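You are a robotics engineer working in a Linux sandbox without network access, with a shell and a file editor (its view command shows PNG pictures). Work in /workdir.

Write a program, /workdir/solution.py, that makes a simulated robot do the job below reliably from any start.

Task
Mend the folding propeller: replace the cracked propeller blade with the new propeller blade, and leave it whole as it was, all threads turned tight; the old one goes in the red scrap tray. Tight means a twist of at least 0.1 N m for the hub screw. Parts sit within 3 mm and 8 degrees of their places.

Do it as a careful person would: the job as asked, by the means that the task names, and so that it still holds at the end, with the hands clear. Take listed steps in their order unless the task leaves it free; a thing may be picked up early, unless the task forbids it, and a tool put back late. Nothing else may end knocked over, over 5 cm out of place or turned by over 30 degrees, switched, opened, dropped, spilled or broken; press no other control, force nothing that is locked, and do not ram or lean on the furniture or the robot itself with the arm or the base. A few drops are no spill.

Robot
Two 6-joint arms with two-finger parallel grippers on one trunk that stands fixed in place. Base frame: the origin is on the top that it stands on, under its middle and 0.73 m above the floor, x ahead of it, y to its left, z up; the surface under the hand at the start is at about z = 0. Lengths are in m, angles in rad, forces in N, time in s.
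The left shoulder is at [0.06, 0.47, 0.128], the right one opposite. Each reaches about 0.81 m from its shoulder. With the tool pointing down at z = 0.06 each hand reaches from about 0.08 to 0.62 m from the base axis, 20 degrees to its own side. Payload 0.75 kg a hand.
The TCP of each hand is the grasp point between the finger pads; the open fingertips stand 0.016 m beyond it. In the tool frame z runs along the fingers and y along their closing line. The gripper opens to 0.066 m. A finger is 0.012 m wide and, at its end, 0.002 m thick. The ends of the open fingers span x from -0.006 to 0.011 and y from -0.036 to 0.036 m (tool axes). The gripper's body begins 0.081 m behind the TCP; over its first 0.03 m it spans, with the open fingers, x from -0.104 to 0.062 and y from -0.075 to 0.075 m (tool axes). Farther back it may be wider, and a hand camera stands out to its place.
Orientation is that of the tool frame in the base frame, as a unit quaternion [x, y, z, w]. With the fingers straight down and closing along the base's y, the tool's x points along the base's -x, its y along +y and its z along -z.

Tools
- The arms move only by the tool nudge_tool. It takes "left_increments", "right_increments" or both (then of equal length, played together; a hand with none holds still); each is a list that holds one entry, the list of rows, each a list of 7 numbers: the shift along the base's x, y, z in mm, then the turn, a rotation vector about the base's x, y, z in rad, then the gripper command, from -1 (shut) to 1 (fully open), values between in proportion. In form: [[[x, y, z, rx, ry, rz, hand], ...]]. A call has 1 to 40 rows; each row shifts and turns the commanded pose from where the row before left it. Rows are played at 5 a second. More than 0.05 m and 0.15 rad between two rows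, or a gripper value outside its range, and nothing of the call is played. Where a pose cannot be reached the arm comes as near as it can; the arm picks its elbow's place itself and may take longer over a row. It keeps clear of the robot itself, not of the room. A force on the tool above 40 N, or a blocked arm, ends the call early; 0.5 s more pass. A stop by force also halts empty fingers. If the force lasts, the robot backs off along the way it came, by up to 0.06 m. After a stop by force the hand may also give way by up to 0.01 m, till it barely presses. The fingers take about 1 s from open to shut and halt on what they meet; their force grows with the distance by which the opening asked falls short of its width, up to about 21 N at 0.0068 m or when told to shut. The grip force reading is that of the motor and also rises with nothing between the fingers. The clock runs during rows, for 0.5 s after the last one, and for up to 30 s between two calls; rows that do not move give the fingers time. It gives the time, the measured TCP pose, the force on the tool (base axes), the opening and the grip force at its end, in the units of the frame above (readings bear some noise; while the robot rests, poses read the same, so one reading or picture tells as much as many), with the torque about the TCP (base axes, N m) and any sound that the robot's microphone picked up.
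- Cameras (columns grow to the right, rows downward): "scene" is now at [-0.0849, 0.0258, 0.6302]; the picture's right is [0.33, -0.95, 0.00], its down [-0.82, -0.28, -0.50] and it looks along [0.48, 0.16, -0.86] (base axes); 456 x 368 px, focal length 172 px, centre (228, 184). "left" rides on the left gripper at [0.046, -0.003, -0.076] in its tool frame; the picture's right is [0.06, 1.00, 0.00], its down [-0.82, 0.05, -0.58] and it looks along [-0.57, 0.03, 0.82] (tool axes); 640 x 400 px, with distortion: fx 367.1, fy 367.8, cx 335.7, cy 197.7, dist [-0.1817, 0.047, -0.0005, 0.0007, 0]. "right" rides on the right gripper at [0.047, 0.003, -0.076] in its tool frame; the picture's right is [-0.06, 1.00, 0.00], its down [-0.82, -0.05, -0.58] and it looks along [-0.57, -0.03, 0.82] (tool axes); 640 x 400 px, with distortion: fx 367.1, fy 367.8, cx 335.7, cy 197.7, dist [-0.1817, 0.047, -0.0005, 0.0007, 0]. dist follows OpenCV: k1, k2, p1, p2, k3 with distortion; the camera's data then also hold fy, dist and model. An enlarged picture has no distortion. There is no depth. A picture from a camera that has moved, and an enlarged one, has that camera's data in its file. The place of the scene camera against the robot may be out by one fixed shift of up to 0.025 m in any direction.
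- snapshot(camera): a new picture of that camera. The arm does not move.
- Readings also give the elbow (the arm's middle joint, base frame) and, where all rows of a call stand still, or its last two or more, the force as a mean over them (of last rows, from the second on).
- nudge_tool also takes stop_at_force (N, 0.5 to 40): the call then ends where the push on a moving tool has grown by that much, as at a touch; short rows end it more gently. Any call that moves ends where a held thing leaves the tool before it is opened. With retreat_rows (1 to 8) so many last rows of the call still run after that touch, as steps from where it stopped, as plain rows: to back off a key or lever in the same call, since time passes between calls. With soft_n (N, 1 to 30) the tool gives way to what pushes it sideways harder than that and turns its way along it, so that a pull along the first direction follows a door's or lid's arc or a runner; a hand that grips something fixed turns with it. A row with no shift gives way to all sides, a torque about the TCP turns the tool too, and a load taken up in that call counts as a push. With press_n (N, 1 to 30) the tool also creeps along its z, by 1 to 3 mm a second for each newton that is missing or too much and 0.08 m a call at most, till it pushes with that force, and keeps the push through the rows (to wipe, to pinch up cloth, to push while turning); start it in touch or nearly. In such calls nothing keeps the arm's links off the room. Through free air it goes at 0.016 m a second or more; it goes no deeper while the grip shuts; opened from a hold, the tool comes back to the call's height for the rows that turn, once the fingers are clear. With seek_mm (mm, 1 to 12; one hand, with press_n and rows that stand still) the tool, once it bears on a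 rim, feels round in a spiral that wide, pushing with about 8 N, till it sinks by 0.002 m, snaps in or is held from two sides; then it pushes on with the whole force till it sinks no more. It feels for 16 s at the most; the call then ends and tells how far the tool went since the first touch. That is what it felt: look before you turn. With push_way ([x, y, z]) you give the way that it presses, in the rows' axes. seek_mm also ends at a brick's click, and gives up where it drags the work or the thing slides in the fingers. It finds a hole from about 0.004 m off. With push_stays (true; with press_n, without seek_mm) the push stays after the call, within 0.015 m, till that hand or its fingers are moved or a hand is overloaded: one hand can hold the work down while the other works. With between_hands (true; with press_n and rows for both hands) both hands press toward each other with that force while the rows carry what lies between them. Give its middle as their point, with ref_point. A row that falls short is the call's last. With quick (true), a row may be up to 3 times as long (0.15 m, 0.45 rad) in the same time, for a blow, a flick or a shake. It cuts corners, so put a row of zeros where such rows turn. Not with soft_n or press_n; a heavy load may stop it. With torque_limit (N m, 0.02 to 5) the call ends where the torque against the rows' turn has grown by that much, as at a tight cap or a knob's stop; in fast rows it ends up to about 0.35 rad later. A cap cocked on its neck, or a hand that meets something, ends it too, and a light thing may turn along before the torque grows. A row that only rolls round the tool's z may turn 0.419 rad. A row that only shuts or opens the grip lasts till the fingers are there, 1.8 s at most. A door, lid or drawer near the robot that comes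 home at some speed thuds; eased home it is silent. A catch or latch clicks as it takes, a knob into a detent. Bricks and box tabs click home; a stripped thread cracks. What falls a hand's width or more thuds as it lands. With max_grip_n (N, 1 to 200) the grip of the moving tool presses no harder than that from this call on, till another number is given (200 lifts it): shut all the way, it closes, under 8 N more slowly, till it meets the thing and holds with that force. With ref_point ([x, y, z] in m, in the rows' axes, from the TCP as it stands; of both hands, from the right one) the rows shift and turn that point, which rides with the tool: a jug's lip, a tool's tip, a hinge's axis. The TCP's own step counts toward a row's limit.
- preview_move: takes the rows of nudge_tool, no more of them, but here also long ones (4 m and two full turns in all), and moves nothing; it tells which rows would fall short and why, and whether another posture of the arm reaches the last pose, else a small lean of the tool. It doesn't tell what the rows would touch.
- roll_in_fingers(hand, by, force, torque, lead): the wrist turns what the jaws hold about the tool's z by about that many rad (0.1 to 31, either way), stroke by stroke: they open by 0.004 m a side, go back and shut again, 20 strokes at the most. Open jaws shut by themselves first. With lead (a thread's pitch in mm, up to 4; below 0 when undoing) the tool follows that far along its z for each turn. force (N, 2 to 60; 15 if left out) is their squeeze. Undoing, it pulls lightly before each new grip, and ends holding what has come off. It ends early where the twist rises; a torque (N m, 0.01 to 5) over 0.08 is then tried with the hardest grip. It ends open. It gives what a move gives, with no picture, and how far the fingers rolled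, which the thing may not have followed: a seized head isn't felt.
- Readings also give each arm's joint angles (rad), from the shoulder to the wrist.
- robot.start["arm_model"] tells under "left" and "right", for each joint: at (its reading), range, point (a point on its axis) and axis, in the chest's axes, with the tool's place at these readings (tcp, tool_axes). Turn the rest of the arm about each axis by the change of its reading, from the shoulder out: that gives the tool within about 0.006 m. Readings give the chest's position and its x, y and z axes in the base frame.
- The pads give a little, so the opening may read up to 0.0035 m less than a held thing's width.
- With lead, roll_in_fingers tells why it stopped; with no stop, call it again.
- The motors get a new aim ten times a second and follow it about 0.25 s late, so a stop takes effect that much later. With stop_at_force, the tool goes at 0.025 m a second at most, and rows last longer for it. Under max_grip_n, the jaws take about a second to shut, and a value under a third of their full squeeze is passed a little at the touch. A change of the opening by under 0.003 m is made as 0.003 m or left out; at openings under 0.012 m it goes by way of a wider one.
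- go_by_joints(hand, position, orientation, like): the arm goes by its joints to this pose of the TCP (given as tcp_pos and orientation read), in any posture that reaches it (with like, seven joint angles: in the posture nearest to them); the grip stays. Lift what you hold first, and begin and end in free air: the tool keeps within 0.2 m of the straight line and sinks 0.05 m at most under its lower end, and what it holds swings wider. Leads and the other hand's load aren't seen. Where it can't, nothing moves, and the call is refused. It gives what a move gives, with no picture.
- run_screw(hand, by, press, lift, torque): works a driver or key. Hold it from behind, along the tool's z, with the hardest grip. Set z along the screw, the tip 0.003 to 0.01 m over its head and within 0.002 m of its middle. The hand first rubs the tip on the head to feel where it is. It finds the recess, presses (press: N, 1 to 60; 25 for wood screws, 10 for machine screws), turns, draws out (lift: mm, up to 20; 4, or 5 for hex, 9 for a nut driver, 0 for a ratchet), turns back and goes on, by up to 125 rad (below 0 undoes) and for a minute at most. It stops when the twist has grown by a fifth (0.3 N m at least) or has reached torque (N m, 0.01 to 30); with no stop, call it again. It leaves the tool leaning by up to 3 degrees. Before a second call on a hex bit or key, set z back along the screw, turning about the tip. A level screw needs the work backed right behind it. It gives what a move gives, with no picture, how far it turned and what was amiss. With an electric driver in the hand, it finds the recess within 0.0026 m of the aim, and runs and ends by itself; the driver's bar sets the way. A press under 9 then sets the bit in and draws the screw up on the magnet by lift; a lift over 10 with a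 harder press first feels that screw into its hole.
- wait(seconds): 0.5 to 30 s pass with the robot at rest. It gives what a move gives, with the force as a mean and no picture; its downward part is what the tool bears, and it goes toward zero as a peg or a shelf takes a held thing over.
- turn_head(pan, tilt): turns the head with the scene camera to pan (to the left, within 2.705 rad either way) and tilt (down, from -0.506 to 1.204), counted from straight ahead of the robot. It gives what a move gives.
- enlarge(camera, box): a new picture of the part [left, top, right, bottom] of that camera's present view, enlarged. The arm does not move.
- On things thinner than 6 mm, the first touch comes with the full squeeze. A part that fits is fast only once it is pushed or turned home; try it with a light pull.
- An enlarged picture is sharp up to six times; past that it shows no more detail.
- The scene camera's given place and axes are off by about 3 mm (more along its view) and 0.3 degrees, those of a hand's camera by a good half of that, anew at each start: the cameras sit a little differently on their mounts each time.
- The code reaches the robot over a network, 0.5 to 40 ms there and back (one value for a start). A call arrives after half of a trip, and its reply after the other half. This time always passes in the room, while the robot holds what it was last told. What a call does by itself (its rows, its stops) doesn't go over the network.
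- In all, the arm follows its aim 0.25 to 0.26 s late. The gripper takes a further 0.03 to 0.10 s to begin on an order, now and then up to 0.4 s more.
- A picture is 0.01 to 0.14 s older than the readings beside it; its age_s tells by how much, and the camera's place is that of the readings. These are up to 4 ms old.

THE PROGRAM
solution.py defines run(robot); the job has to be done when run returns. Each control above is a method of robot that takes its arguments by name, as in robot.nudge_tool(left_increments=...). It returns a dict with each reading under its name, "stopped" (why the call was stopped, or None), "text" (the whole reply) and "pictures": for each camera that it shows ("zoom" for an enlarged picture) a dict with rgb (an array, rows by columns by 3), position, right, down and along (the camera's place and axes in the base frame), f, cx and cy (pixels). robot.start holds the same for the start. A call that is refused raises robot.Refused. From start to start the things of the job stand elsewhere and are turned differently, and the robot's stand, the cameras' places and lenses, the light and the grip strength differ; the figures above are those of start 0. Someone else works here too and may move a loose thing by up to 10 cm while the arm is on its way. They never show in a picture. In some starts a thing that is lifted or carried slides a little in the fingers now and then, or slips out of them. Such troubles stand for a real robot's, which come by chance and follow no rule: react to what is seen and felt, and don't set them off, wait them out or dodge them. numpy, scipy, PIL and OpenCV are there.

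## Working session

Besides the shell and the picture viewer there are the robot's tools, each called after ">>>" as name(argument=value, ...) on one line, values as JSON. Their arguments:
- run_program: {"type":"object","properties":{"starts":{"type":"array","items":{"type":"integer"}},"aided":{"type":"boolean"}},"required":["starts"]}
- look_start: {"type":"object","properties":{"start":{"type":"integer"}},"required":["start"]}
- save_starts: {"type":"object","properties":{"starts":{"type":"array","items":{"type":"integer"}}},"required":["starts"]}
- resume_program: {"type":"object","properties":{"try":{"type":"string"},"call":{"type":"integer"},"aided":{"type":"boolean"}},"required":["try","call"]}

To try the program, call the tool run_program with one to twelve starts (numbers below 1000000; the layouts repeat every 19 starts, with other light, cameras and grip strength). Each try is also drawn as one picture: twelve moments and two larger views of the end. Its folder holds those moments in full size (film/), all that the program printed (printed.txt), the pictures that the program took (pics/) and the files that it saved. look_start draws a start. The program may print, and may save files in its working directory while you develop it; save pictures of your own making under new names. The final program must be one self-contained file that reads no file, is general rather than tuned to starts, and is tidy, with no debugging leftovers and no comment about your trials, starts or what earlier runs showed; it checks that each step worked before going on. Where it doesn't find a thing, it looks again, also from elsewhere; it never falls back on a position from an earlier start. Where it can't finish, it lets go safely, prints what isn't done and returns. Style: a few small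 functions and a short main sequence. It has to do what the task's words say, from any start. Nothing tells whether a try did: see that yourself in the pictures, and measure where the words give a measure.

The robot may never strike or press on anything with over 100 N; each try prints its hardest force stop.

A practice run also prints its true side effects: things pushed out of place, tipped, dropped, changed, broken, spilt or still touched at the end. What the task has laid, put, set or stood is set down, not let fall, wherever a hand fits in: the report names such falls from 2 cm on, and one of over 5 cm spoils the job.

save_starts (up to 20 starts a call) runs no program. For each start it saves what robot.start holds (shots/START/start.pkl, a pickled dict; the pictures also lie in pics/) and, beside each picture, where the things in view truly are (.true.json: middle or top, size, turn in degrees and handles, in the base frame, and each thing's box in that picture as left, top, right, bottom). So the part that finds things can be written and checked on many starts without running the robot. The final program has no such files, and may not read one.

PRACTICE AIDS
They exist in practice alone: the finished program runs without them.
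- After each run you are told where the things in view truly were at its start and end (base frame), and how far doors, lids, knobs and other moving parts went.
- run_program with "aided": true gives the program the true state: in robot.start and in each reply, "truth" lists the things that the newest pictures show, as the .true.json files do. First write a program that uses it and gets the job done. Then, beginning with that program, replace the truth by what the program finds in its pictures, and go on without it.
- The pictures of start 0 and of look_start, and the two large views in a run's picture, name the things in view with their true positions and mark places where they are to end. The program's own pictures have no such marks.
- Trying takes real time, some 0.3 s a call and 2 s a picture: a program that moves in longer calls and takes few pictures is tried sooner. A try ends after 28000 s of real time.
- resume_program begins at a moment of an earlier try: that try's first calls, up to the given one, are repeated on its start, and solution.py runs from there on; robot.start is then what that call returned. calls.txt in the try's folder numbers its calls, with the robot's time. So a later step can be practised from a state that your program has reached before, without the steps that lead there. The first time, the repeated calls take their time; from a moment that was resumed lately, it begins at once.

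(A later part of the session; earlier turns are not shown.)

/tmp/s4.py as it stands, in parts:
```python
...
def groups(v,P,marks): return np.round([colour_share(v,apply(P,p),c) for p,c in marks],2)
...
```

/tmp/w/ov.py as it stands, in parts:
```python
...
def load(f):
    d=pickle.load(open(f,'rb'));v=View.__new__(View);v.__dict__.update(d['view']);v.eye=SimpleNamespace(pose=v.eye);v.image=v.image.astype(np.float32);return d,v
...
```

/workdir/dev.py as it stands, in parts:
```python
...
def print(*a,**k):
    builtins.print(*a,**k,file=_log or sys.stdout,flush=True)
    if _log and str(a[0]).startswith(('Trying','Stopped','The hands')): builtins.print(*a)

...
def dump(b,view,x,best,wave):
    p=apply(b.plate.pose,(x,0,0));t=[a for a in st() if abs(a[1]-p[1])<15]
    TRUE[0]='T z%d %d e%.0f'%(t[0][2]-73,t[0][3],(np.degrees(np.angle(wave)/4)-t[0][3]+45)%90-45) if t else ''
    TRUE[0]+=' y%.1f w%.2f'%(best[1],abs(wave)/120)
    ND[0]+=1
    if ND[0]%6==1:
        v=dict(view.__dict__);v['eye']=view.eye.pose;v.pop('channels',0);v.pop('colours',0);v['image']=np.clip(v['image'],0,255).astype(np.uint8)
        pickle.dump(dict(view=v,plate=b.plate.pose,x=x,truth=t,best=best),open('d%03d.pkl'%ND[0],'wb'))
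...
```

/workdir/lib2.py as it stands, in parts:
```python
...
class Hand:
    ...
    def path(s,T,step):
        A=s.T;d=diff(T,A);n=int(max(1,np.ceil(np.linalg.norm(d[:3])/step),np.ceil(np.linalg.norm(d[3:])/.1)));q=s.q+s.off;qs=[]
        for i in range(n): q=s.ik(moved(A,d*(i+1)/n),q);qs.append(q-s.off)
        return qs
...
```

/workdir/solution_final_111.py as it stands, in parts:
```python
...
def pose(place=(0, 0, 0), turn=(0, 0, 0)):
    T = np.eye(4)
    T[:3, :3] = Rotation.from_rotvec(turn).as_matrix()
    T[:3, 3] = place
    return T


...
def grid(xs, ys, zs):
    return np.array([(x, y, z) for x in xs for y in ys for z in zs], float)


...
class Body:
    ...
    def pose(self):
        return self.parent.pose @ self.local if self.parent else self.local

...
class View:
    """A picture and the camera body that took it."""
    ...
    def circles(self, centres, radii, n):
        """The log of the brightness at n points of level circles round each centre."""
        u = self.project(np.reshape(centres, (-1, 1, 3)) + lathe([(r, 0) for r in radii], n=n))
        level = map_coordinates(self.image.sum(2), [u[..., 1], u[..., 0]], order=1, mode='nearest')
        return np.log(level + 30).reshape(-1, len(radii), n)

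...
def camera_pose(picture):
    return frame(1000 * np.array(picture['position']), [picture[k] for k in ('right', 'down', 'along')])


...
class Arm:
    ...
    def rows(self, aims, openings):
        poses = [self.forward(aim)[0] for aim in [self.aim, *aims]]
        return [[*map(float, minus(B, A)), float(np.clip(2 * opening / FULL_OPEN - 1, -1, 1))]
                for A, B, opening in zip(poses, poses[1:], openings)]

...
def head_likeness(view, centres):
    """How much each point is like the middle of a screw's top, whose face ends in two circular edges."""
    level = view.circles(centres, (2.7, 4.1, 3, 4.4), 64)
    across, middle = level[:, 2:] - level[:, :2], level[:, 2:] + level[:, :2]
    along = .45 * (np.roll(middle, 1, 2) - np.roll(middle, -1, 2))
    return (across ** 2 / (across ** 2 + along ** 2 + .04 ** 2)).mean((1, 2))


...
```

```bash
cd /workdir && cat mk; echo ---; cat dev.py; echo ---; cat e_drv.py; echo ---; cat drv.py; echo ---; cat runs/082_start10/log.txt | tail -40; grep -n '#D' job.py core.py | head -40
```

```text
#!/bin/bash
cd /workdir; touch job.py; cat core.py models.py job.py dev.py e.py > solution.py
---

import pickle, sys
np.set_printoptions(precision=3,suppress=True,linewidth=170)
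NS=[0];LOUD=[1]
def pr(d): return str(np.round(np.r_[d[:3],np.degrees(d[3:])],1))
def save(v,outlines=(),name='o',pts=None):
    im=np.clip(v.image,0,255).astype(np.uint8).copy();im[v.clear==0]=im[v.clear==0]//2+np.uint8([60,0,60])
    for V,ch in outlines:
        for u in v.outline(V)[1]: cv2.circle(im,tuple(int(a*16) for a in u),8,(255,255,0),-1,cv2.LINE_AA,4)
    if pts is not None:
        for u in v.project(np.atleast_2d(pts)): cv2.circle(im,tuple(int(a*16) for a in u),24,(255,0,255),-1,cv2.LINE_AA,4)
    NS[0]+=1;cv2.imwrite('v%03d_%s.png'%(NS[0],name.replace(' ','_')),im[:,:,::-1])
_fit=fit
def fit(view,body,outlines=None,least=.4):
    A=inv(view.eye.pose)@body.pose;B=body.pose;ok=_fit(view,body,outlines,least);ol=placed(body,outlines or body.outlines);n=m=0;px=max(.6,.25*view.focal[0]/norm(ol[0][0].mean(0)-view.eye.pose[:3,3]))
    for h,c in ol:
        _,u,nn=view.outline(h);o,g=view.edges(c,u,nn,2+px);n+=len(u);m+=int((g&(abs(o)<.4+px)).sum())
    if LOUD[0]:
        save(view,ol,body.name);print('  fit%d'%NS[0],body.name,ok,m,n,'rel',pr(minus(inv(view.eye.pose)@body.pose,A)),'at',pr(minus(body.pose,np.eye(4))))
    return ok
def show(a,tag='',T=None):
    r=a.reply;print(tag,a.side[0],'t%.0f'%r['time_s'],pr(minus(a.pose,down(0,0,0) if T is None else T)),'F',np.array(r[a.side+'_wrist_force']),'gap %.1f'%a.gap,(r['stopped'] or '')[:90],r.get('heard') or '')
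def truths(robot,cam='scene'): return robot.snapshot(camera=cam).get('truth',[])
def truth(robot,*names,cam='scene'):
    for t in truths(robot,cam):
        if any(n in t['name'] for n in names): print('   T',t['name'],t.get('centre'),'yaw',t['yaw'],'tilt',t.get('tilt'),t.get('foot_top_z'))
class _P(pickle.Pickler):
    def persistent_id(s,o):
        if hasattr(o,'Refused') and not isinstance(o,type): return 'robot'
        if isinstance(o,type) and o.__name__ in globals() and globals()[o.__name__] is o and o.__module__ not in sys.modules: return o.__name__
        if isinstance(o,type) and o.__name__ in ('Belief','Body','View','Head','Arm','Bench','Grip','Screw'): return o.__name__
def keep(obj,name='state'): _P(open(name+'.pkl','wb')).dump(obj)
def restore(robot,f):
    u=pickle.Unpickler(open('/workdir/runs/'+f,'rb'))
    class U(pickle.Unpickler):
        def persistent_load(s,k): return robot if k=='robot' else globals()[k]
    return U(open('/workdir/runs/'+f,'rb')).load()
_take=Arm.take
def _t(s,r):
    if r.get('stopped') or r.get('heard'): print('  !!',s.side,'t%.1f'%r['time_s'],(r.get('stopped') or '')[:110],r.get('heard') or '')
    return _take(s,r)
Arm.take=_t

import builtins
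_log=open('log.txt','w') if __name__!='solution' and 'OFF' not in globals() else None
def print(*a,**k):
    builtins.print(*a,**k,file=_log or sys.stdout,flush=True)
    if _log and str(a[0]).startswith(('Trying','Stopped','The hands')): builtins.print(*a)

INFO=[''];TR=[[]];TRUE=[''];RB=[None];ND=[0]
class Spy:
    def __init__(s,r): s.r=r;s.Refused=r.Refused;s.start=r.start;RB[0]=s
    def __getattr__(s,k):
        f=getattr(s.r,k)
        def g(**a):
            r=f(**a)
            if k in('snapshot','enlarge'): TR[0]=r.get('truth',[])
            return r
        return g
def st(name='hub screw',snap=False,cam='right'):
    if snap and 'truth' in RB[0].start: RB[0].snapshot(camera=cam)
    return [(*np.round(np.array(a['centre'])*1e3).astype(int).tolist(),int(a['yaw']),a['tilt']) for a in TR[0] if name in a['name'] and 'centre' in a and not any(w in a['name'] for w in('lens','gimbal','block','driver'))]
def report(b):
    if 'truth' in RB[0].start:
        st(snap=True,cam='scene');print('  TRUTH',*[(n,st(n)) for n in('cracked','blade','hub plate','hub screw','spinner','red scrap')])
def stage(b,name):
    print('=====',name,b.robot.wait(seconds=.5)['time_s']);keep(b,name);report(b)
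def again(robot,f,side='right',opening=None):
    b=restore(robot,f)
    for a in b.arms:
        a.take(robot.start);a.lost=True;a.aim=a.q+a.sag
    if opening is not None: getattr(b,side).opening=opening
    return b
class Eye:
    def __init__(s,T): s.pose=T
def dump(b,view,x,best,wave):
    p=apply(b.plate.pose,(x,0,0));t=[a for a in st() if abs(a[1]-p[1])<15]
    TRUE[0]='T z%d %d e%.0f'%(t[0][2]-73,t[0][3],(np.degrees(np.angle(wave)/4)-t[0][3]+45)%90-45) if t else ''
    TRUE[0]+=' y%.1f w%.2f'%(best[1],abs(wave)/120)
    ND[0]+=1
    if ND[0]%6==1:
        v=dict(view.__dict__);v['eye']=view.eye.pose;v.pop('channels',0);v.pop('colours',0);v['image']=np.clip(v['image'],0,255).astype(np.uint8)
        pickle.dump(dict(view=v,plate=b.plate.pose,x=x,truth=t,best=best),open('d%03d.pkl'%ND[0],'wb'))
def resume(robot,folder,name):
    robot=Spy(robot);b=restore(robot,folder+'/'+name+'.pkl');relink(b);todo=STEPS[[s[1].__name__ for s in STEPS].index(name):]
    for _,step,part in todo:
        stage(b,step.__name__);persist(b,step,getattr(b,part))
    let_go(b);stage(b,'end')
def relink(b):
    b.new.outlines=b.old.outlines=BLADE;b.cap.grips=CAP_GRIPS;b.plate.grips=PLATE_GRIPS;b.new.grips=b.old.grips=BLADE_GRIPS
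    for t in b.parts:
        if t.grip: t.grip=([g for g in t.grips if np.allclose(g.pose,t.grip.pose)]+t.grips)[0]
def pack(view):
    v=dict(view.__dict__);v['eye']=view.eye.pose;v.pop('channels',0);v.pop('colours',0);v['image']=np.clip(v['image'],0,255).astype(np.uint8);return v
def unpack(d):
    v=View.__new__(View);v.__dict__.update(d);v.eye=Eye(d['eye']);v.image=d['image'].astype(np.float32);return v
LAST=[None]
def dump_views(b,t,views):
    if 'OFF' in globals(): return
    ND[0]+=1;pickle.dump(dict(views=[pack(v) for v in views],pose=t.pose,name=t.name,jig=b.jig.pose,truth=LAST[0]),open('m%03d.pkl'%ND[0],'wb'))
import traceback
_run=run
def run(robot):
    try: (globals().get('main') or _run)(robot)
    except Exception as e:
        print(traceback.format_exc());builtins.print('CRASH',repr(e)[:150])
def on_block():
    st(snap=True);p,k=st('hub plate'),st('screw block' and 'screw block') or [(*np.round(np.array(a['centre'])*1e3).tolist(),a['yaw']) for a in TR[0] if a['name']=='screw block']
    if p and k: return np.abs(apply(inv(flat(*k[0][:2],0,np.radians(k[0][3]))),(*p[0][:2],0))[:2]).round(1)
def dump_side(v,t,ang,roll,seen):
    tr=[(a['centre'],a['yaw'],a['tilt']) for a in TR[0] if a['name']=='propeller blade' and norm(np.array(a['centre'])*1e3-middle_of(t))<45]
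    v=pack(v);v['image']=cv2.imencode('.png',v['image'])[1];v['clear']=cv2.imencode('.png',v['clear'])[1];ND[0]+=1
    pickle.dump(dict(view=v,pose=t.pose,truth=tr,ang=ang),open('s%03d.pkl'%ND[0],'wb'));print('SIDE',ang,bool(seen),'%.1f'%np.degrees(roll),[a[2] for a in tr])
---
UP=pose(turn=(0,np.pi/2,0))@pose((-157,0,0))
COLLAR=[(handle([(-20, 12.2), (-8, 13.3), (-2, 12), (2, 7)])+(55,0,-15.5),'yellow')]
STRIP=[(np.vstack([grid([110],(-3,3),(-.1,.1)),grid([153.5],(-2.75,2.75),(-.1,.1))]),'dark')]
def st(robot,b,tag):
    R=b.right;D=b.driver;r=R.reply;F=np.array(r['right_wrist_force'])
    t=robot.snapshot(camera='right')['truth']
    print(tag,'tip',apply(inv(b.jig.pose)@D.pose,(157,0,0)).round(1),'yaw %.0f'%np.degrees(np.arctan2(D.pose[1,2],D.pose[0,2])),'F',F,'lag',((R.aim-R.q)*1e3).round(0),'%.1f'%R.gap,[a['yaw'] for a in t if a['name']=='hub screw'],[(a['centre'],a['tilt']) for a in t if 'driver' in a['name']])
def run(robot):
    b=restore(robot,'056_start10/state.pkl');R=b.right
    def ya(): return [int(a['yaw']) for a in robot.snapshot(camera='right')['truth'] if a['name']=='hub screw'][-1]
    for d,n in((-.035,26),(.035,26)):
        o=[]
        for i in range(n):
            R.roll((d,0));o.append('%d:%.0f/%.0f'%(ya(),(R.aim[5]-R.q[5])*1e3,-100*np.array(R.reply['right_moment'])@R.read[:3,2]))
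        print(' '.join(o),R.reply['right_wrist_force'],R.pose[2,3])
---
UP=pose(turn=(0,np.pi/2,0))@pose((-157,0,0))
COLLAR=[(handle([(-20, 12.2), (-8, 13.3), (-2, 12), (2, 7)])+(55,0,-15.5),'yellow')]
STRIP=[(np.vstack([grid([110],(-3,3),(-.1,.1)),grid([153.5],(-2.75,2.75),(-.1,.1))]),'dark')]
def syaw(robot,y,last=[0]):
    for a in robot.snapshot(camera='right')['truth']:
        if a['name']=='hub screw' and abs(a['centre'][1]*1e3-y)<12: last[0]=int(a['yaw'])
    return last[0]
def drv_pick(robot,b):
    R=b.right;D=b.driver;D.outlines=DRIVER;R.opening=66
    R.go(above(R.pose,60));R.swing(D.pose@down(-75,0,110));D.put(D.pose,lying(4,.05));sight(R,D,least=.2)
    G=down(-50,0,17.5,0,-.3)@pose((0,0,-7))
    R.go(D.pose@G@pose((0,0,-35)));show(R,'pre',D.pose@G);sight(R,D,least=.2);R.go(D.pose@G,8);R.trim(D.pose@G,2,tries=2)
    R.jaws(44);R.jaws(0);show(R,'shut',D.pose@G);D.put(inv(down(0,0,0,0,-.3)@pose((0,0,-8))),(2,.7,2,0,.05,.09),R);D.local=D.local@pose((-5,0,0));R.go(above(R.pose,30),6);R.go(above(R.pose,90));assert R.gap>20
def drv_set(robot,b,y,yaw=-60):
    R=b.right;D=b.driver
    S=lambda z,x=0:b.jig.pose@flat(x,y,z,np.radians(yaw))@UP@inv(D.local)
    P=lambda:apply(D.pose,(157,0,0))
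    R.sync(S(150));R.go(S(130));R.go(S(105,-8));sight(R,b.jig,HUB+BASE,least=.2)
    fit(R.look(apply(D.pose,(130,0,0)),200),D,COLLAR+STRIP,.15);R.go(S(95,-10))
    for w in (70,25): v=R.look(P(),w);fit(v,D,STRIP,.2);fit(v,b.jig,HUB[1:],.2)
    R.go(S(86));tip=apply(D.local,(157,0,0));LOUD[0]=0
    for z in (84,81,79,77.5,76):
        R.trim(S(z),.7,tip,tries=4 if z>80 else 1);v=R.look(P(),25);fit(v,b.jig,HUB[1:],.2)
    save(v,placed(D,STRIP),pts=P())
    H=lambda p:b.jig.pose@down(0,y,78+152,np.radians(yaw),p)@pose((0,0,-8))
    k=dict(press_n=6,push_way=[0,0,-1])
    R.play([R.q]*3,**k);R.follow([H(p) for p in np.linspace(1.27,0,29)],**k)
    Q=b.jig.pose[:3,3]+(0,y,80)
    for i in range(4):
        fit(R.look(Q,50),b.jig,HUB[1:],.2);T=H(0);T[2,3]=R.pose[2,3];R.follow([R.pose,plus(R.pose,.6*minus(T,R.pose))])
    show(R,'pre',T);save(R.look(Q,40));R.aim=R.q
def drv_log(robot,b,y,d,n):
    R=b.right;o=[]
    for i in range(n):
        R.roll((d,0));o.append('%d:%.0f'%(syaw(robot,b.jig.pose[1,3]+y),-100*np.array(R.reply['right_moment'])@R.read[:3,2]))
    print(' '.join(o),R.reply['right_wrist_force'],R.gap)
---
job.py:131:    print('  agree', thing.name, np.round(shares, 2))  #D
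job.py:190:    print('locate', thing.name, '%.2f' % score, pr(minus(place, np.eye(4)))); save(view, name='locate', pts=apply(place, np.vstack([p for p, _ in thing.marks])))  #D
job.py:195:        print('propped')  #D
job.py:205:    dump_views(bench, thing, views)  #D
job.py:207:    print('leaning', thing.name, len(views), '%.2f' % score, apply(place, BLADE_MIDDLE if thing.hints else (0, 0, 0)).round(), 'yaw %.0f slope %.0f' % (np.degrees(yaw_of(place)), np.degrees(np.arcsin(place[2, 0]))))  #D
job.py:259:    print('orient %.0f %.2f' % (np.degrees(turn), likeness.max()))  #D
job.py:282:    print('cracks', np.round(cracks, 2))  #D
job.py:351:    print('locate block %.2f' % score, pr(minus(place, np.eye(4))))  #D
job.py:360:    print('mat end', mat_end, [int(depth(corner)) for corner in corners])  #D
job.py:427:    show(arm, 'at', hand())  #D
job.py:429:        show(arm, 'missed', hand())  #D
job.py:432:    show(arm, 'shut', hand())  #D
job.py:438:    show(arm, 'up', top)  #D
job.py:463:    print('in hand', thing.name, pr(minus(inv(thing.local), thing.grip.pose)), 'gap %.1f' % arm.gap, st(thing.name[-5:]))  #D
job.py:490:    show(arm, 'set', hand(0))  #D
job.py:498:    if support is bench.block: print('ON BLOCK', on_block(), st('hub plate'), st('hub screw'))  #D
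job.py:506:                print('carry', thing.name, arm.side, pr(minus(grip.pose, down(0, 0, 0))), 'to', pr(minus(place, np.eye(4))))  #D
job.py:527:                    print('hand over', blade.name, arm.side, BLADE_GRIPS.index(grip), 'to', pr(minus(spot, np.eye(4))), taker.side, BLADE_GRIPS.index(next_grip))  #D
job.py:551:                print('on edge', blade.name, arm.side, EDGE_GRIPS[side].index(grip), 'to', pr(minus(path[2] @ inv(grip.pose), np.eye(4))), side)  #D
job.py:556:                show(arm, 'edge', blade.pose @ grip.pose); print(st('blade', True, arm.side))  #D
job.py:561:                show(arm, 'edge down', path[2]); print(st('blade', True, arm.side))  #D
job.py:585:                dump_side(view, blade, angle, roll, seen)  #D
job.py:596:        print('rolls', np.degrees(rolls).round(1), st('propeller blade', True, 'scene')[1:])  #D
job.py:650:    tell = lambda tag: print(tag, pr(minus(part.pose, seat())), arm.reply['right_wrist_force'], st(part.name[-5:], True)[-2:])  #D
job.py:661:        tell('in')  #D
job.py:664:            tell('seated')  #D
job.py:677:    tell('left')  #D
job.py:710:    dump(bench, view, screw.x, best, wave); TRUE[0] += ' x%.1f L%.2f' % (best[0] - screw.x, likeness.max())  #D
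job.py:735:    INFO[0] = str(minus(arm.pose, start)[:3].round(1))  #D
job.py:744:    was = minus(arm.pose, start)[:3] + (0, 0, 3)  #D
job.py:746:    g0 = arm.gap  #D
job.py:749:    INFO[0] = '%s %s gap %.1f %.1f' % (was.round(1), minus(arm.pose, screw_grip(bench, screw, 0, last))[:3].round(1), g0, arm.gap)  #D
job.py:766:    print('  s', screw.x, way, 'out %.2f h 0 sh %.2f' % (screw.out, turned / sweep), 'P%g' % press, INFO[0], TRUE[0], 'F%.0f' % bench.right.reply['right_wrist_force'][2])  #D
job.py:815:    print('in tray %.2f' % score, pr(minus(place, np.eye(4))))  #D
job.py:886:            report(bench)  #D
job.py:912:    robot = Spy(robot)  #D
job.py:917:            stage(bench, step.__name__)  #D
job.py:923:    stage(bench, 'end')  #Dcat: runs/082_start10/log.txt: No such file or directory
```

```bash
cd /workdir; ls runs/111_start156/pics | wc -l; ls runs/111_start156/pics | tail -12; ls runs/082_start10; tail -n 130 runs/082_start10/solution.py
```

```text
594
975_zoom.json
975_zoom.png
982_zoom.json
982_zoom.png
987_zoom.json
987_zoom.png
991_zoom.json
991_zoom.png
994_zoom.json
994_zoom.png
998_zoom.json
998_zoom.png
calls.txt
film
film.png
pics
printed.txt
solution.py
state.pkl
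v001_screwdriver.png
v002_screwdriver.png
v003_jig.png
v004_screwdriver.png
v005_screwdriver.png
v006_jig.png
v007_screwdriver.png
v008_jig.png
v009_o.png
v010_o.png

def survey(bench):
    head, jig = bench.head, bench.jig
    view = head.look(np.array([250, -30, 0]), 900)
    place, score = find(view, jig, (250, -30), 370)
    jig.put(place, lying(30, .06))
    capped = BASE + [(hull + (0, 0, 75), channel) for hull, channel in CAP]
    fit(head.look(place[:3, 3], 450), jig, capped)
    for thing in (bench.tray, bench.driver, bench.new):
        place, score = find(view, thing, (250, -30), 370)
        thing.put(place, lying(10, .06))
        print(thing.name, score)
        fit(head.look(place[:3, 3], 380), thing, least=.25)
    arm = bench.right
    for hover in (down(-25, 0, 170), down(-90, -110, 170, .6, -.2), down(-20, 10, 150, -.5)):
        arm.swing(jig.pose @ hover)
        fit(arm.look(), jig, capped)


def middle(thing, outlines):
    points = np.vstack([hull for hull, _ in outlines])
    return apply(thing.pose, (points.min(0) + points.max(0)) / 2)


def sight(arm, thing, outlines=None, width=None, least=.4):
    outlines = outlines or thing.outlines
    return fit(arm.look(middle(thing, outlines), width) if width else arm.look(), thing, outlines, least)


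def close_in(arm, thing, goal, heights, outlines=None, width=None, slack=1.):
    """Goes down to a pose that is given in the thing's axes, looking at the thing on the way."""
    for height in heights:
        arm.go(above(thing.pose @ goal, height))
        if not sight(arm, thing, outlines, width, .25):
            return False
    arm.go(thing.pose @ goal, 8)
    return arm.trim(thing.pose @ goal, slack)


def attach(thing, arm, sigma):
    thing.put(inv(arm.pose) @ thing.pose, sigma, arm)


def detach(thing):
    thing.put(flat(*thing.pose[:2, 3], 0, yaw_of(thing.pose)), lying(3, .05))

import pickle, sys
np.set_printoptions(precision=3,suppress=True,linewidth=170)
NS=[0];LOUD=[1]
def pr(d): return str(np.round(np.r_[d[:3],np.degrees(d[3:])],1))
def save(v,outlines=(),name='o',pts=None):
    im=np.clip(v.image,0,255).astype(np.uint8).copy();im[v.clear==0]=im[v.clear==0]//2+np.uint8([60,0,60])
    for V,ch in outlines:
        for u in v.outline(V)[1]: cv2.circle(im,tuple(int(a*16) for a in u),8,(255,255,0),-1,cv2.LINE_AA,4)
    if pts is not None:
        for u in v.project(np.atleast_2d(pts)): cv2.circle(im,tuple(int(a*16) for a in u),24,(255,0,255),-1,cv2.LINE_AA,4)
    NS[0]+=1;cv2.imwrite('v%03d_%s.png'%(NS[0],name.replace(' ','_')),im[:,:,::-1])
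_fit=fit
def fit(view,body,outlines=None,least=.4):
    A=inv(view.eye.pose)@body.pose;B=body.pose;ok=_fit(view,body,outlines,least);ol=placed(body,outlines or body.outlines);n=m=0;px=max(.6,.25*view.focal[0]/norm(ol[0][0].mean(0)-view.eye.pose[:3,3]))
    for h,c in ol:
        _,u,nn=view.outline(h);o,g=view.edges(c,u,nn,2+px);n+=len(u);m+=int((g&(abs(o)<.4+px)).sum())
    if LOUD[0]:
        save(view,ol,body.name);print('  fit%d'%NS[0],body.name,ok,m,n,'rel',pr(minus(inv(view.eye.pose)@body.pose,A)),'at',pr(minus(body.pose,np.eye(4))))
    return ok
def show(a,tag='',T=None):
    r=a.reply;print(tag,a.side[0],'t%.0f'%r['time_s'],pr(minus(a.pose,down(0,0,0) if T is None else T)),'F',np.array(r[a.side+'_wrist_force']),'gap %.1f'%a.gap,(r['stopped'] or '')[:90],r.get('heard') or '')
def truths(robot,cam='scene'): return robot.snapshot(camera=cam).get('truth',[])
def truth(robot,*names,cam='scene'):
    for t in truths(robot,cam):
        if any(n in t['name'] for n in names): print('   T',t['name'],t.get('centre'),'yaw',t['yaw'],'tilt',t.get('tilt'),t.get('foot_top_z'))
class _P(pickle.Pickler):
    def persistent_id(s,o):
        if hasattr(o,'Refused') and not isinstance(o,type): return 'robot'
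        if isinstance(o,type) and o.__name__ in globals() and globals()[o.__name__] is o and o.__module__ not in sys.modules: return o.__name__
        if isinstance(o,type) and o.__name__ in ('Belief','Body','View','Head','Arm','Bench'): return o.__name__
def keep(obj,name='state'): _P(open(name+'.pkl','wb')).dump(obj)
def restore(robot,f):
    u=pickle.Unpickler(open('/workdir/runs/'+f,'rb'))
    class U(pickle.Unpickler):
        def persistent_load(s,k): return robot if k=='robot' else globals()[k]
    return U(open('/workdir/runs/'+f,'rb')).load()
_take=Arm.take
def _t(s,r):
    if r.get('stopped') or r.get('heard'): print('  !!',s.side,'t%.1f'%r['time_s'],(r.get('stopped') or '')[:110],r.get('heard') or '')
    return _take(s,r)
Arm.take=_t
UP=pose(turn=(0,np.pi/2,0))@pose((-157,0,0))
COLLAR=[(handle([(-20, 12.2), (-8, 13.3), (-2, 12), (2, 7)])+(55,0,-15.5),'yellow')]
STRIP=[(np.vstack([grid([110],(-3,3),(-.1,.1)),grid([153.5],(-2.75,2.75),(-.1,.1))]),'dark')]
def syaw(robot,y,last=[0]):
    for a in robot.snapshot(camera='right')['truth']:
        if a['name']=='hub screw' and abs(a['centre'][1]*1e3-y)<12: last[0]=int(a['yaw'])
    return last[0]
def drv_pick(robot,b):
    R=b.right;D=b.driver;D.outlines=DRIVER;R.opening=66
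    R.go(above(R.pose,60));R.swing(D.pose@down(-75,0,110));D.put(D.pose,lying(4,.05));sight(R,D,least=.2)
    G=down(-50,0,17.5,0,-.3)@pose((0,0,-7))
    R.go(D.pose@G@pose((0,0,-35)));show(R,'pre',D.pose@G);sight(R,D,least=.2);R.go(D.pose@G,8);R.trim(D.pose@G,2,tries=2)
    R.jaws(44);R.jaws(0);show(R,'shut',D.pose@G);D.put(inv(down(0,0,0,0,-.3)@pose((0,0,-8))),(2,.7,2,0,.05,.09),R);D.local=D.local@pose((-5,0,0));R.go(above(R.pose,30),6);R.go(above(R.pose,90));assert R.gap>20
def drv_set(robot,b,y,yaw=-60):
    R=b.right;D=b.driver
    S=lambda z,x=0:b.jig.pose@flat(x,y,z,np.radians(yaw))@UP@inv(D.local)
    P=lambda:apply(D.pose,(157,0,0))
    R.sync(S(150));R.go(S(130));R.go(S(105,-8));sight(R,b.jig,HUB+BASE,least=.2)
    fit(R.look(apply(D.pose,(130,0,0)),200),D,COLLAR+STRIP,.15);R.go(S(95,-10))
    for w in (70,25): v=R.look(P(),w);fit(v,D,STRIP,.2);fit(v,b.jig,HUB[1:],.2)
    R.go(S(86));tip=apply(D.local,(157,0,0));LOUD[0]=0
    for z in (84,81,79,77.5,76):
        R.trim(S(z),.7,tip,tries=4 if z>80 else 1);v=R.look(P(),25);fit(v,b.jig,HUB[1:],.2)
    save(v,placed(D,STRIP),pts=P())
    H=lambda p:b.jig.pose@down(0,y,78+152,np.radians(yaw),p)@pose((0,0,-8))
    k=dict(press_n=6,push_way=[0,0,-1])
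    R.play([R.q]*3,**k);R.follow([H(p) for p in np.linspace(1.27,0,29)],**k)
    Q=b.jig.pose[:3,3]+(0,y,80)
    for i in range(4):
        fit(R.look(Q,50),b.jig,HUB[1:],.2);T=H(0);T[2,3]=R.pose[2,3];R.follow([R.pose,plus(R.pose,.6*minus(T,R.pose))])
    show(R,'pre',T);save(R.look(Q,40));R.aim=R.q
def drv_log(robot,b,y,d,n):
    R=b.right;o=[]
    for i in range(n):
        R.roll((d,0));o.append('%d:%.0f'%(syaw(robot,b.jig.pose[1,3]+y),-100*np.array(R.reply['right_moment'])@R.read[:3,2]))
    print(' '.join(o),R.reply['right_wrist_force'],R.gap)
def run(robot):
    b=restore(robot,'053_start10/state.pkl');R=b.right;J=b.jig
    for a in [R]: a.take(robot.start);a.aim=a.q;a.lead=np.zeros(6)
    R.opening=18;R.sync();R.q_seen=R.q
    print(pr(minus(R.pose,np.eye(4))))
    drv_pick(robot,b);drv_set(robot,b,-18);keep(b)
    drv_log(robot,b,-18,-.07,44)
```

```bash
cd /workdir; cat runs/111_start156/pics/998_zoom.json; echo; python - <<'E'
import json,glob,os,numpy as np
d='/workdir/runs/111_start156/pics'
fs=sorted(glob.glob(d+'/*_zoom.json'),key=lambda f:int(os.path.basename(f).split('_')[0]))
out=[]
for f in fs:
    j=json.load(open(f));p=np.array(j['position'])*1e3
    out.append('%s:%.0f@%.0f,%.0f,%.0f'%(os.path.basename(f).split('_')[0],j['f'],*p))
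print(len(out));print(' '.join(out))
E
nproc
```

```text
{"position": [0.3259, -0.0837, 0.1697], "right": [0.841, 0.5408, 0.0161], "down": [0.4254, -0.6794, 0.5979], "along": [0.3343, -0.496, -0.8014], "f": 1077.4, "cx": 336.3, "cy": 267.1, "age_s": 0.084}
256
020:557@351,467,325 022:555@296,-235,330 028:363@-73,-0,638 029:887@-73,-0,638 030:366@-73,-0,638 031:964@-73,-0,638 032:366@-73,-0,638 033:765@-73,-0,638 034:1016@-73,-0,638 035:1016@-73,-0,638 057:367@-73,-0,638 067:735@311,-155,207 079:619@369,-450,143 095:1056@357,-208,192 098:960@355,-208,180 107:1050@333,-201,169 119:1092@330,-201,174 124:1085@330,-202,172 133:1069@331,-202,171 138:1070@329,-203,169 142:1062@329,-203,169 145:1061@330,-203,170 149:1069@329,-203,170 152:1069@329,-203,170 156:1069@330,-203,170 160:1077@329,-203,171 165:1061@330,-203,169 170:1069@330,-203,170 173:1061@330,-203,170 177:1070@330,-203,170 180:1069@330,-203,170 184:1069@330,-203,171 187:1085@330,-203,171 192:1069@329,-203,171 195:1077@330,-203,172 200:1069@330,-203,171 203:1069@330,-203,171 207:1078@329,-202,172 212:1086@330,-204,172 224:1047@357,-207,194 227:973@355,-208,182 235:1066@332,-200,171 237:1058@332,-200,171 241:1069@330,-202,171 244:1075@330,-202,171 249:1086@329,-203,171 252:1077@330,-204,172 255:1095@329,-203,172 259:1095@330,-204,173 262:1085@330,-203,172 266:1102@329,-203,173 271:1086@330,-202,173 275:1103@330,-205,173 279:1104@329,-204,174 284:1103@329,-203,174 287:1102@329,-203,175 291:1102@329,-203,174 300:1062@355,-75,194 303:973@354,-76,179 307:1058@377,-81,168 317:1064@376,-84,171 321:1048@376,-82,169 324:1050@376,-82,169 328:1064@376,-81,169 332:1058@376,-82,168 335:1065@376,-81,170 339:1065@376,-81,169 344:1042@377,-82,168 347:1048@376,-82,169 350:1065@376,-82,170 354:1041@376,-82,168 357:1041@376,-82,168 361:1058@376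,-82,169 364:1048@376,-82,169 367:1048@376,-82,169 370:1049@376,-82,169 373:1048@376,-82,170 377:1056@376,-82,170 380:1057@376,-81,170 383:1064@376,-81,170 387:1047@376,-81,168 391:1056@376,-81,170 396:1065@376,-81,170 399:1056@376,-81,170 402:1055@376,-81,170 405:1073@376,-81,171 409:1056@376,-82,170 413:1055@376,-81,170 417:1063@376,-81,170 420:1064@376,-81,171 423:1073@376,-81,172 426:1074@377,-81,172 431:1065@377,-82,171 434:1072@376,-82,172 437:1081@376,-81,172 440:1081@376,-82,172 443:1099@376,-81,174 447:1090@377,-80,172 451:366@-73,-0,638 455:1027@-73,-0,638 457:366@-73,-0,638 466:753@355,-188,194 480:615@452,-367,138 490:366@-73,-0,638 491:969@-73,-0,638 492:1027@-73,-0,638 493:366@-73,-0,638 503:746@352,-114,179 513:1053@233,-39,124 515:617@233,-39,124 533:1027@-73,-0,638 534:366@-73,-0,638 535:829@-73,-0,638 536:366@-73,-0,638 537:969@-73,-0,638 538:1027@-73,-0,638 548:747@262,-22,114 556:366@-73,-0,638 561:1050@475,207,131 563:630@475,207,131 572:1016@-73,-0,638 573:367@-73,-0,638 582:772@101,-20,128 595:617@238,-27,134 610:736@251,-73,115 622:1052@352,-114,185 624:621@352,-114,185 626:715@352,-114,185 629:1040@355,-113,169 631:622@355,-113,169 639:1040@353,-114,169 641:619@353,-114,169 643:618@353,-115,169 646:1038@353,-116,174 648:644@353,-116,174 656:1040@352,-116,172 658:619@352,-116,172 660:640@352,-116,172 664:1039@353,-116,171 666:635@353,-116,171 677:740@352,-115,187 687:738@453,-366,128 699:619@356,-189,218 701:943@356,-189,218 704:859@355,-190,203 710:621@357,-190,202 712:853@357,-190,202 715:868@356,-189,205 723:619@358,-189,202 725:849@358,-189,202 728:867@356,-189,204 740:753@354,-189,202 748:1079@355,-208,198 751:994@353,-210,183 756:1092@378,-201,175 760:1066@378,-201,171 764:1073@378,-201,172 767:1076@378,-202,172 770:1083@377,-201,172 774:1075@378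,-202,172 777:1083@378,-202,173 780:1083@377,-202,173 784:1084@378,-202,173 788:1082@377,-202,172 792:1075@377,-202,171 795:1075@378,-202,171 798:1084@378,-202,172 802:1060@378,-201,171 805:1059@378,-202,171 808:1059@378,-202,171 812:1067@378,-202,171 815:1067@378,-202,171 818:1076@379,-202,171 822:1077@378,-202,170 826:1050@378,-201,170 829:1050@378,-201,170 832:1068@378,-202,170 836:1068@378,-201,170 839:1058@378,-202,170 842:1058@377,-202,170 845:1068@378,-202,171 850:1058@378,-202,170 853:1066@378,-202,170 857:1066@378,-202,171 860:1057@377,-202,171 864:1067@378,-204,169 868:1059@378,-202,169 871:1057@378,-202,170 880:1050@378,-202,170 891:1074@378,-202,171 900:1064@377,-203,172 910:1066@378,-203,171 919:1066@378,-201,172 934:1071@356,-210,194 937:979@354,-210,180 945:1059@378,-201,170 947:1059@378,-201,170 956:1049@377,-200,170 964:1066@377,-201,171 972:1087@353,-76,196 975:986@350,-77,182 982:1076@327,-84,170 987:1078@326,-84,169 991:1085@327,-83,170 994:1086@326,-84,170 998:1077@326,-84,170 1001:1085@327,-83,170 1005:1096@326,-83,170 1008:1086@326,-83,170 1011:1086@326,-83,170 1014:1096@326,-83,170 1018:1086@327,-84,170 1022:1069@326,-83,168 1025:1069@327,-83,168 1029:1069@327,-83,168 1034:1078@326,-83,168 1037:1077@326,-83,168 1040:1079@325,-83,168 1043:1078@326,-83,169 1047:1070@326,-84,167 1050:1078@326,-83,169 1054:1071@326,-82,167 1058:1079@325,-82,167 1062:1061@326,-83,167 1066:1061@327,-83,167 1070:1072@325,-83,167 1073:1060@327,-83,167 1077:1071@325,-82,167 1081:1054@327,-84,167 1086:1061@326,-83,168 1089:1079@326,-83,168 1093:1070@327,-83,168 1096:1075@327,-83,168 1100:1078@326,-83,168 1104:1078@326,-83,168 1113:1054@327,-84,168 1122:1061@327,-85,169 1132:1077@328,-83,170 1142:1078@326,-85,169 1157:1064@353,-75,192 1160:986@350,-74,180 1167:1042@328,-84,167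 1169:1042@328,-84,167 1186:1072@352,-76,193 1189:966@350,-77,179 1194:1068@327,-84,168 1196:1068@327,-84,168 1213:1055@353,-77,192 1216:973@351,-76,179 1223:1060@327,-84,167 1225:1060@327,-84,167 1235:744@366,-452,132 1245:617@309,-157,214 1247:862@309,-157,214 1250:776@312,-156,198 1261:798@310,-156,212
2
```

```bash
cd /workdir && cat > tools/turns.py <<'E'
import sys,json,glob,os
sys.path.insert(0,'/workdir')
from solution_final_111 import *
from PIL import Image
HUB={145:(305,-50),146:(355,-100),147:(355,-100),148:(305,-100),149:(355,-50),150:(305,-100),151:(305,-100),152:(305,0),153:(355,-50),154:(355,-50),155:(255,-50),156:(355,-150)}
def load(f):
    j=json.load(open(f));j['rgb']=np.array(Image.open(f[:-5]+'.png').convert('RGB'))
    return View(j,SimpleNamespace(pose=camera_pose(j)),np.ones(3))
def head(v,c,span,step,zs):
    o=np.arange(-span,span+.01,step);eye=v.eye.pose[:3,3];best=(0,)
    for dz in zs:
        m=c+(c-eye)*dz/(c-eye)[2];P=grid(m[0]+o,m[1]+o,[m[2]]);L=head_likeness(v,P)
        if L.max()>best[0]: best=(L.max(),P[L.argmax()])
    return best
def measure(f,c,last):
    v=load(f);L=0
    if last is not None:
        L,p=head(v,last,3,.3,(0,))
    if L<.45:
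        L,p=head(v,c,14,.4,(-6,0,6))
    L,p=head(v,p,.45,.15,(-3,-1.5,0,1.5,3))
    a,b=v.circles(p,(3.1,3.7),120)[0]
    w=np.tanh(np.abs(a-b)/.25)@np.exp(4j*np.arange(120)*np.pi/60)
    return L,p,np.degrees(np.angle(w)/4),abs(w)/120
run_id=sys.argv[1]
for s in map(int,sys.argv[2:]):
    fs=sorted(glob.glob(f'/workdir/runs/{run_id}_start{s}/pics/*_zoom.json'),key=lambda f:int(os.path.basename(f).split('_')[0]))
    hub=np.array(HUB[s]);groups={}
    for f in fs:
        j=json.load(open(f));p=np.array(j['position'])*1e3;d=p[:2]-hub
        if 950<j['f']<1200 and 150<p[2]<185 and 40<abs(d[1])<80 and 12<abs(d[0])<40:
            groups.setdefault((int(np.sign(d[1])),int(np.sign(d[0]*d[1]))),[]).append(f)
    res={}
    for (side,way),g in groups.items():
        last=None;rows=[]
        for f in g:
            L,last,a,w=measure(f,np.r_[hub[0],hub[1]+18*side,83.],last);rows.append((int(os.path.basename(f).split('_')[0]),float(L),float(a),float(w)))
        res[f'{side},{way}']=rows
    json.dump(res,open(f'/workdir/sc/turns_{run_id}_{s}.json','w'))
    print(s,{k:len(r) for k,r in res.items()},flush=True)
E
(time OMP_NUM_THREADS=1 python tools/turns.py 111 145 146 147 148 149 150) > sc/t_a.txt 2>&1 &
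(time OMP_NUM_THREADS=1 python tools/turns.py 111 156 151 152 153 154 155) > sc/t_b.txt 2>&1; wait; cat sc/t_a.txt sc/t_b.txt
```

```text
bash: sc/t_a.txt: Not a directory
bash: sc/t_b.txt: Not a directory
cat: sc/t_a.txt: Not a directory
cat: sc/t_b.txt: Not a directory
```

```bash
cd /workdir && mkdir -p chk && sed -i 's#/workdir/sc/#/workdir/chk/#' tools/turns.py
(time OMP_NUM_THREADS=1 python tools/turns.py 111 145 146 147 148 149 150) > chk/t_a.txt 2>&1 &
(time OMP_NUM_THREADS=1 python tools/turns.py 111 156 151 152 153 154 155) > chk/t_b.txt 2>&1; wait; cat chk/t_a.txt chk/t_b.txt
```

```text
145 {'-1,1': 39, '1,1': 1, '-1,-1': 41, '1,-1': 49}
146 {'-1,1': 39, '1,1': 39, '-1,-1': 41, '1,-1': 42}
147 {'-1,1': 40, '1,1': 40, '-1,-1': 43, '1,-1': 43}
148 {'-1,1': 39, '1,1': 45, '-1,-1': 42, '1,-1': 47}
149 {'-1,1': 39, '1,1': 40, '-1,-1': 43, '1,-1': 49}
150 {'-1,1': 39, '1,1': 47, '-1,-1': 43, '1,-1': 48}

real	1m12.708s
user	1m6.500s
sys	0m1.999s
156 {'-1,1': 40, '1,1': 39, '-1,-1': 43, '1,-1': 44}
151 {'-1,1': 39, '1,1': 44, '-1,-1': 41, '1,-1': 50}
152 {'-1,1': 40, '-1,-1': 24, '1,-1': 56}
153 {'-1,1': 43, '-1,-1': 2, '1,-1': 53}
154 {'-1,1': 39, '1,1': 45, '-1,-1': 42, '1,-1': 49}
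155 {'-1,1': 39, '-1,-1': 41, '1,-1': 57}

real	1m3.683s
user	0m57.686s
sys	0m2.236s
```

```bash
cd /workdir && python - <<'E'
import json,glob,os,numpy as np
HUB={145:(305,-50),152:(305,0),153:(355,-50)}
for s in (152,153):
    d=f'/workdir/runs/111_start{s}/pics'
    fs=sorted(glob.glob(d+'/*_zoom.json'),key=lambda f:int(os.path.basename(f).split('_')[0]))
    out=[]
    for f in fs:
        j=json.load(open(f));p=np.array(j['position'])*1e3-np.r_[HUB[s],0]
        if j['f']>930 and p[2]<215 and np.hypot(*p[:2])<100: out.append('%s:%.0f@%.0f,%.0f,%.0f'%(os.path.basename(f).split('_')[0],j['f'],*p))
    print(s,' '.join(out[::2]))
E
```

```text
152 094:1063@-12,-58,191 103:1049@-35,-49,166 121:1043@-35,-51,166 130:1071@-35,-50,168 139:1048@-35,-50,167 149:1050@-36,-51,166 158:1050@-35,-50,166 167:1041@-35,-50,166 175:1049@-35,-50,166 184:1058@-35,-51,166 193:1049@-35,-50,166 201:1080@-34,-51,168 210:1072@-36,-49,169 219:1064@-35,-50,168 228:1047@-35,-50,166 235:1065@-35,-50,168 244:1065@-35,-50,168 252:1072@-35,-50,168 260:1071@-35,-50,169 269:1089@-36,-50,170 278:1073@-36,-50,169 289:938@-9,76,177 308:1053@4,71,172 330:1069@-8,74,196 341:1052@4,72,171 351:1059@4,71,172 360:1068@6,72,172 368:1071@4,73,172 376:1062@5,73,172 382:1079@4,73,172 389:1069@4,73,171 397:1062@4,73,172 403:1062@4,73,172 411:1054@6,72,171 419:1069@6,72,171 425:1062@4,73,172 432:1079@4,73,173 438:1078@4,73,173 445:1061@4,72,172 453:1073@4,74,172 460:1062@5,73,171 469:1070@5,73,172 475:1095@4,74,174 483:1063@5,73,171 492:1094@4,73,174 498:1104@4,73,175 506:1095@4,73,176 514:1102@4,73,176 521:1104@4,73,176 655:1053@-8,40,172 717:986@-12,-57,181 724:1089@12,-51,171 731:1081@12,-52,170 737:1081@12,-52,171 745:1081@13,-51,172 753:1075@13,-52,169 759:1073@12,-52,170 765:1073@13,-51,170 773:1073@12,-51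,169 780:1056@12,-52,168 787:1048@12,-52,168 794:1065@12,-52,168 802:1050@12,-51,168 810:1048@12,-51,168 817:1058@12,-52,168 824:1058@13,-52,168 830:1065@12,-52,169 843:1050@13,-50,168 860:1055@11,-51,169 879:1070@11,-51,171 898:1080@11,-50,171 915:1063@12,-51,170 926:994@-8,76,186 937:1114@-32,71,175 944:1098@-32,71,174 951:1081@-32,70,173 959:1081@-33,70,172 965:1089@-33,70,174 973:1074@-33,70,171 980:1089@-32,70,172 988:1097@-32,70,174 995:1064@-32,70,171 1003:1065@-32,70,171 1011:1065@-33,70,170 1018:1057@-33,70,169 1024:1057@-33,70,170 1031:1082@-33,71,173 1038:1057@-33,70,170 1044:1058@-32,70,170 1051:1057@-32,70,171 1059:1057@-32,71,170 1066:1089@-32,70,172 1074:1049@-32,71,169 1082:1057@-32,70,170 1094:1074@-34,70,171 1113:1071@-32,69,172 1129:1088@-33,69,174 1148:1054@-32,70,171 1165:1061@-31,68,173 1185:967@-7,77,182 1194:1041@-32,70,169 1211:1083@-33,70,173
153 095:1047@-17,-58,188 106:1048@-37,-46,166 122:1047@-36,-48,164 131:1047@-37,-48,165 141:1049@-38,-47,164 149:1062@-37,-46,167 158:1039@-37,-47,164 166:1048@-37,-47,166 174:1055@-37,-47,166 182:1040@-37,-48,164 191:1047@-36,-49,165 199:1048@-37,-48,165 208:1065@-38,-49,166 217:1041@-37,-46,165 225:1063@-37,-47,166 233:1065@-38,-47,166 241:1071@-37,-48,167 249:1070@-36,-48,168 264:981@-14,-56,180 271:1084@-39,-45,168 280:1073@-37,-48,167 289:1070@-36,-46,169 302:1054@-7,78,191 312:1050@10,72,170 333:1059@10,71,172 341:1061@11,72,171 349:1061@10,73,171 356:1053@10,73,170 362:1051@10,73,170 370:1052@10,73,170 376:1050@10,72,170 384:1060@10,73,171 390:1060@10,73,171 396:1061@10,74,170 403:1061@10,74,171 409:1067@10,72,171 415:1068@10,72,172 422:1061@10,73,171 429:1059@10,73,171 438:1105@11,74,175 446:1061@10,74,171 453:1087@11,74,173 462:1086@10,73,173 470:1084@10,74,173 478:1077@10,74,173 487:1086@10,74,173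 649:1044@-8,37,183 667:1034@-6,35,174 730:1085@-15,-57,193 739:1065@10,-51,168 747:1050@10,-51,167 754:1056@10,-50,169 762:1081@9,-51,171 771:1050@10,-50,167 779:1066@10,-50,170 787:1066@10,-51,169 795:1069@11,-51,169 803:1044@11,-50,167 812:1043@10,-51,167 819:1059@11,-51,168 826:1061@11,-50,168 832:1050@10,-50,168 840:1035@10,-50,167 849:1051@10,-51,167 856:1051@10,-50,168 864:1053@12,-51,167 876:1041@10,-50,167 895:1073@10,-50,170 915:1077@11,-51,169 933:1075@11,-51,169 954:932@-13,-53,174 963:1055@13,-51,166 974:953@-4,78,179 985:1067@-30,72,172 994:1068@-31,72,171 1008:981@-5,78,184 1017:1076@-31,73,170 1024:1092@-30,73,174 1031:1060@-30,73,169 1037:1077@-31,73,170 1043:1067@-30,73,171 1051:1060@-31,72,169 1057:1077@-31,72,171 1065:1068@-30,72,170 1073:1059@-30,72,170 1081:1044@-31,72,167 1087:1029@-30,72,167 1094:1044@-30,73,167 1101:1035@-30,73,167 1108:1035@-30,72,167 1115:1043@-30,73,167 1122:1058@-30,73,169 1130:1053@-31,74,168 1137:1048@-30,73,168 1152:1082@-30,70,174 1171:1066@-30,71,170 1190:1063@-29,73,171 1208:1068@-31,72,169 1235:1054@-6,78,192 1245:1044@-30,73,167 1257:1042@-29,71,168
```

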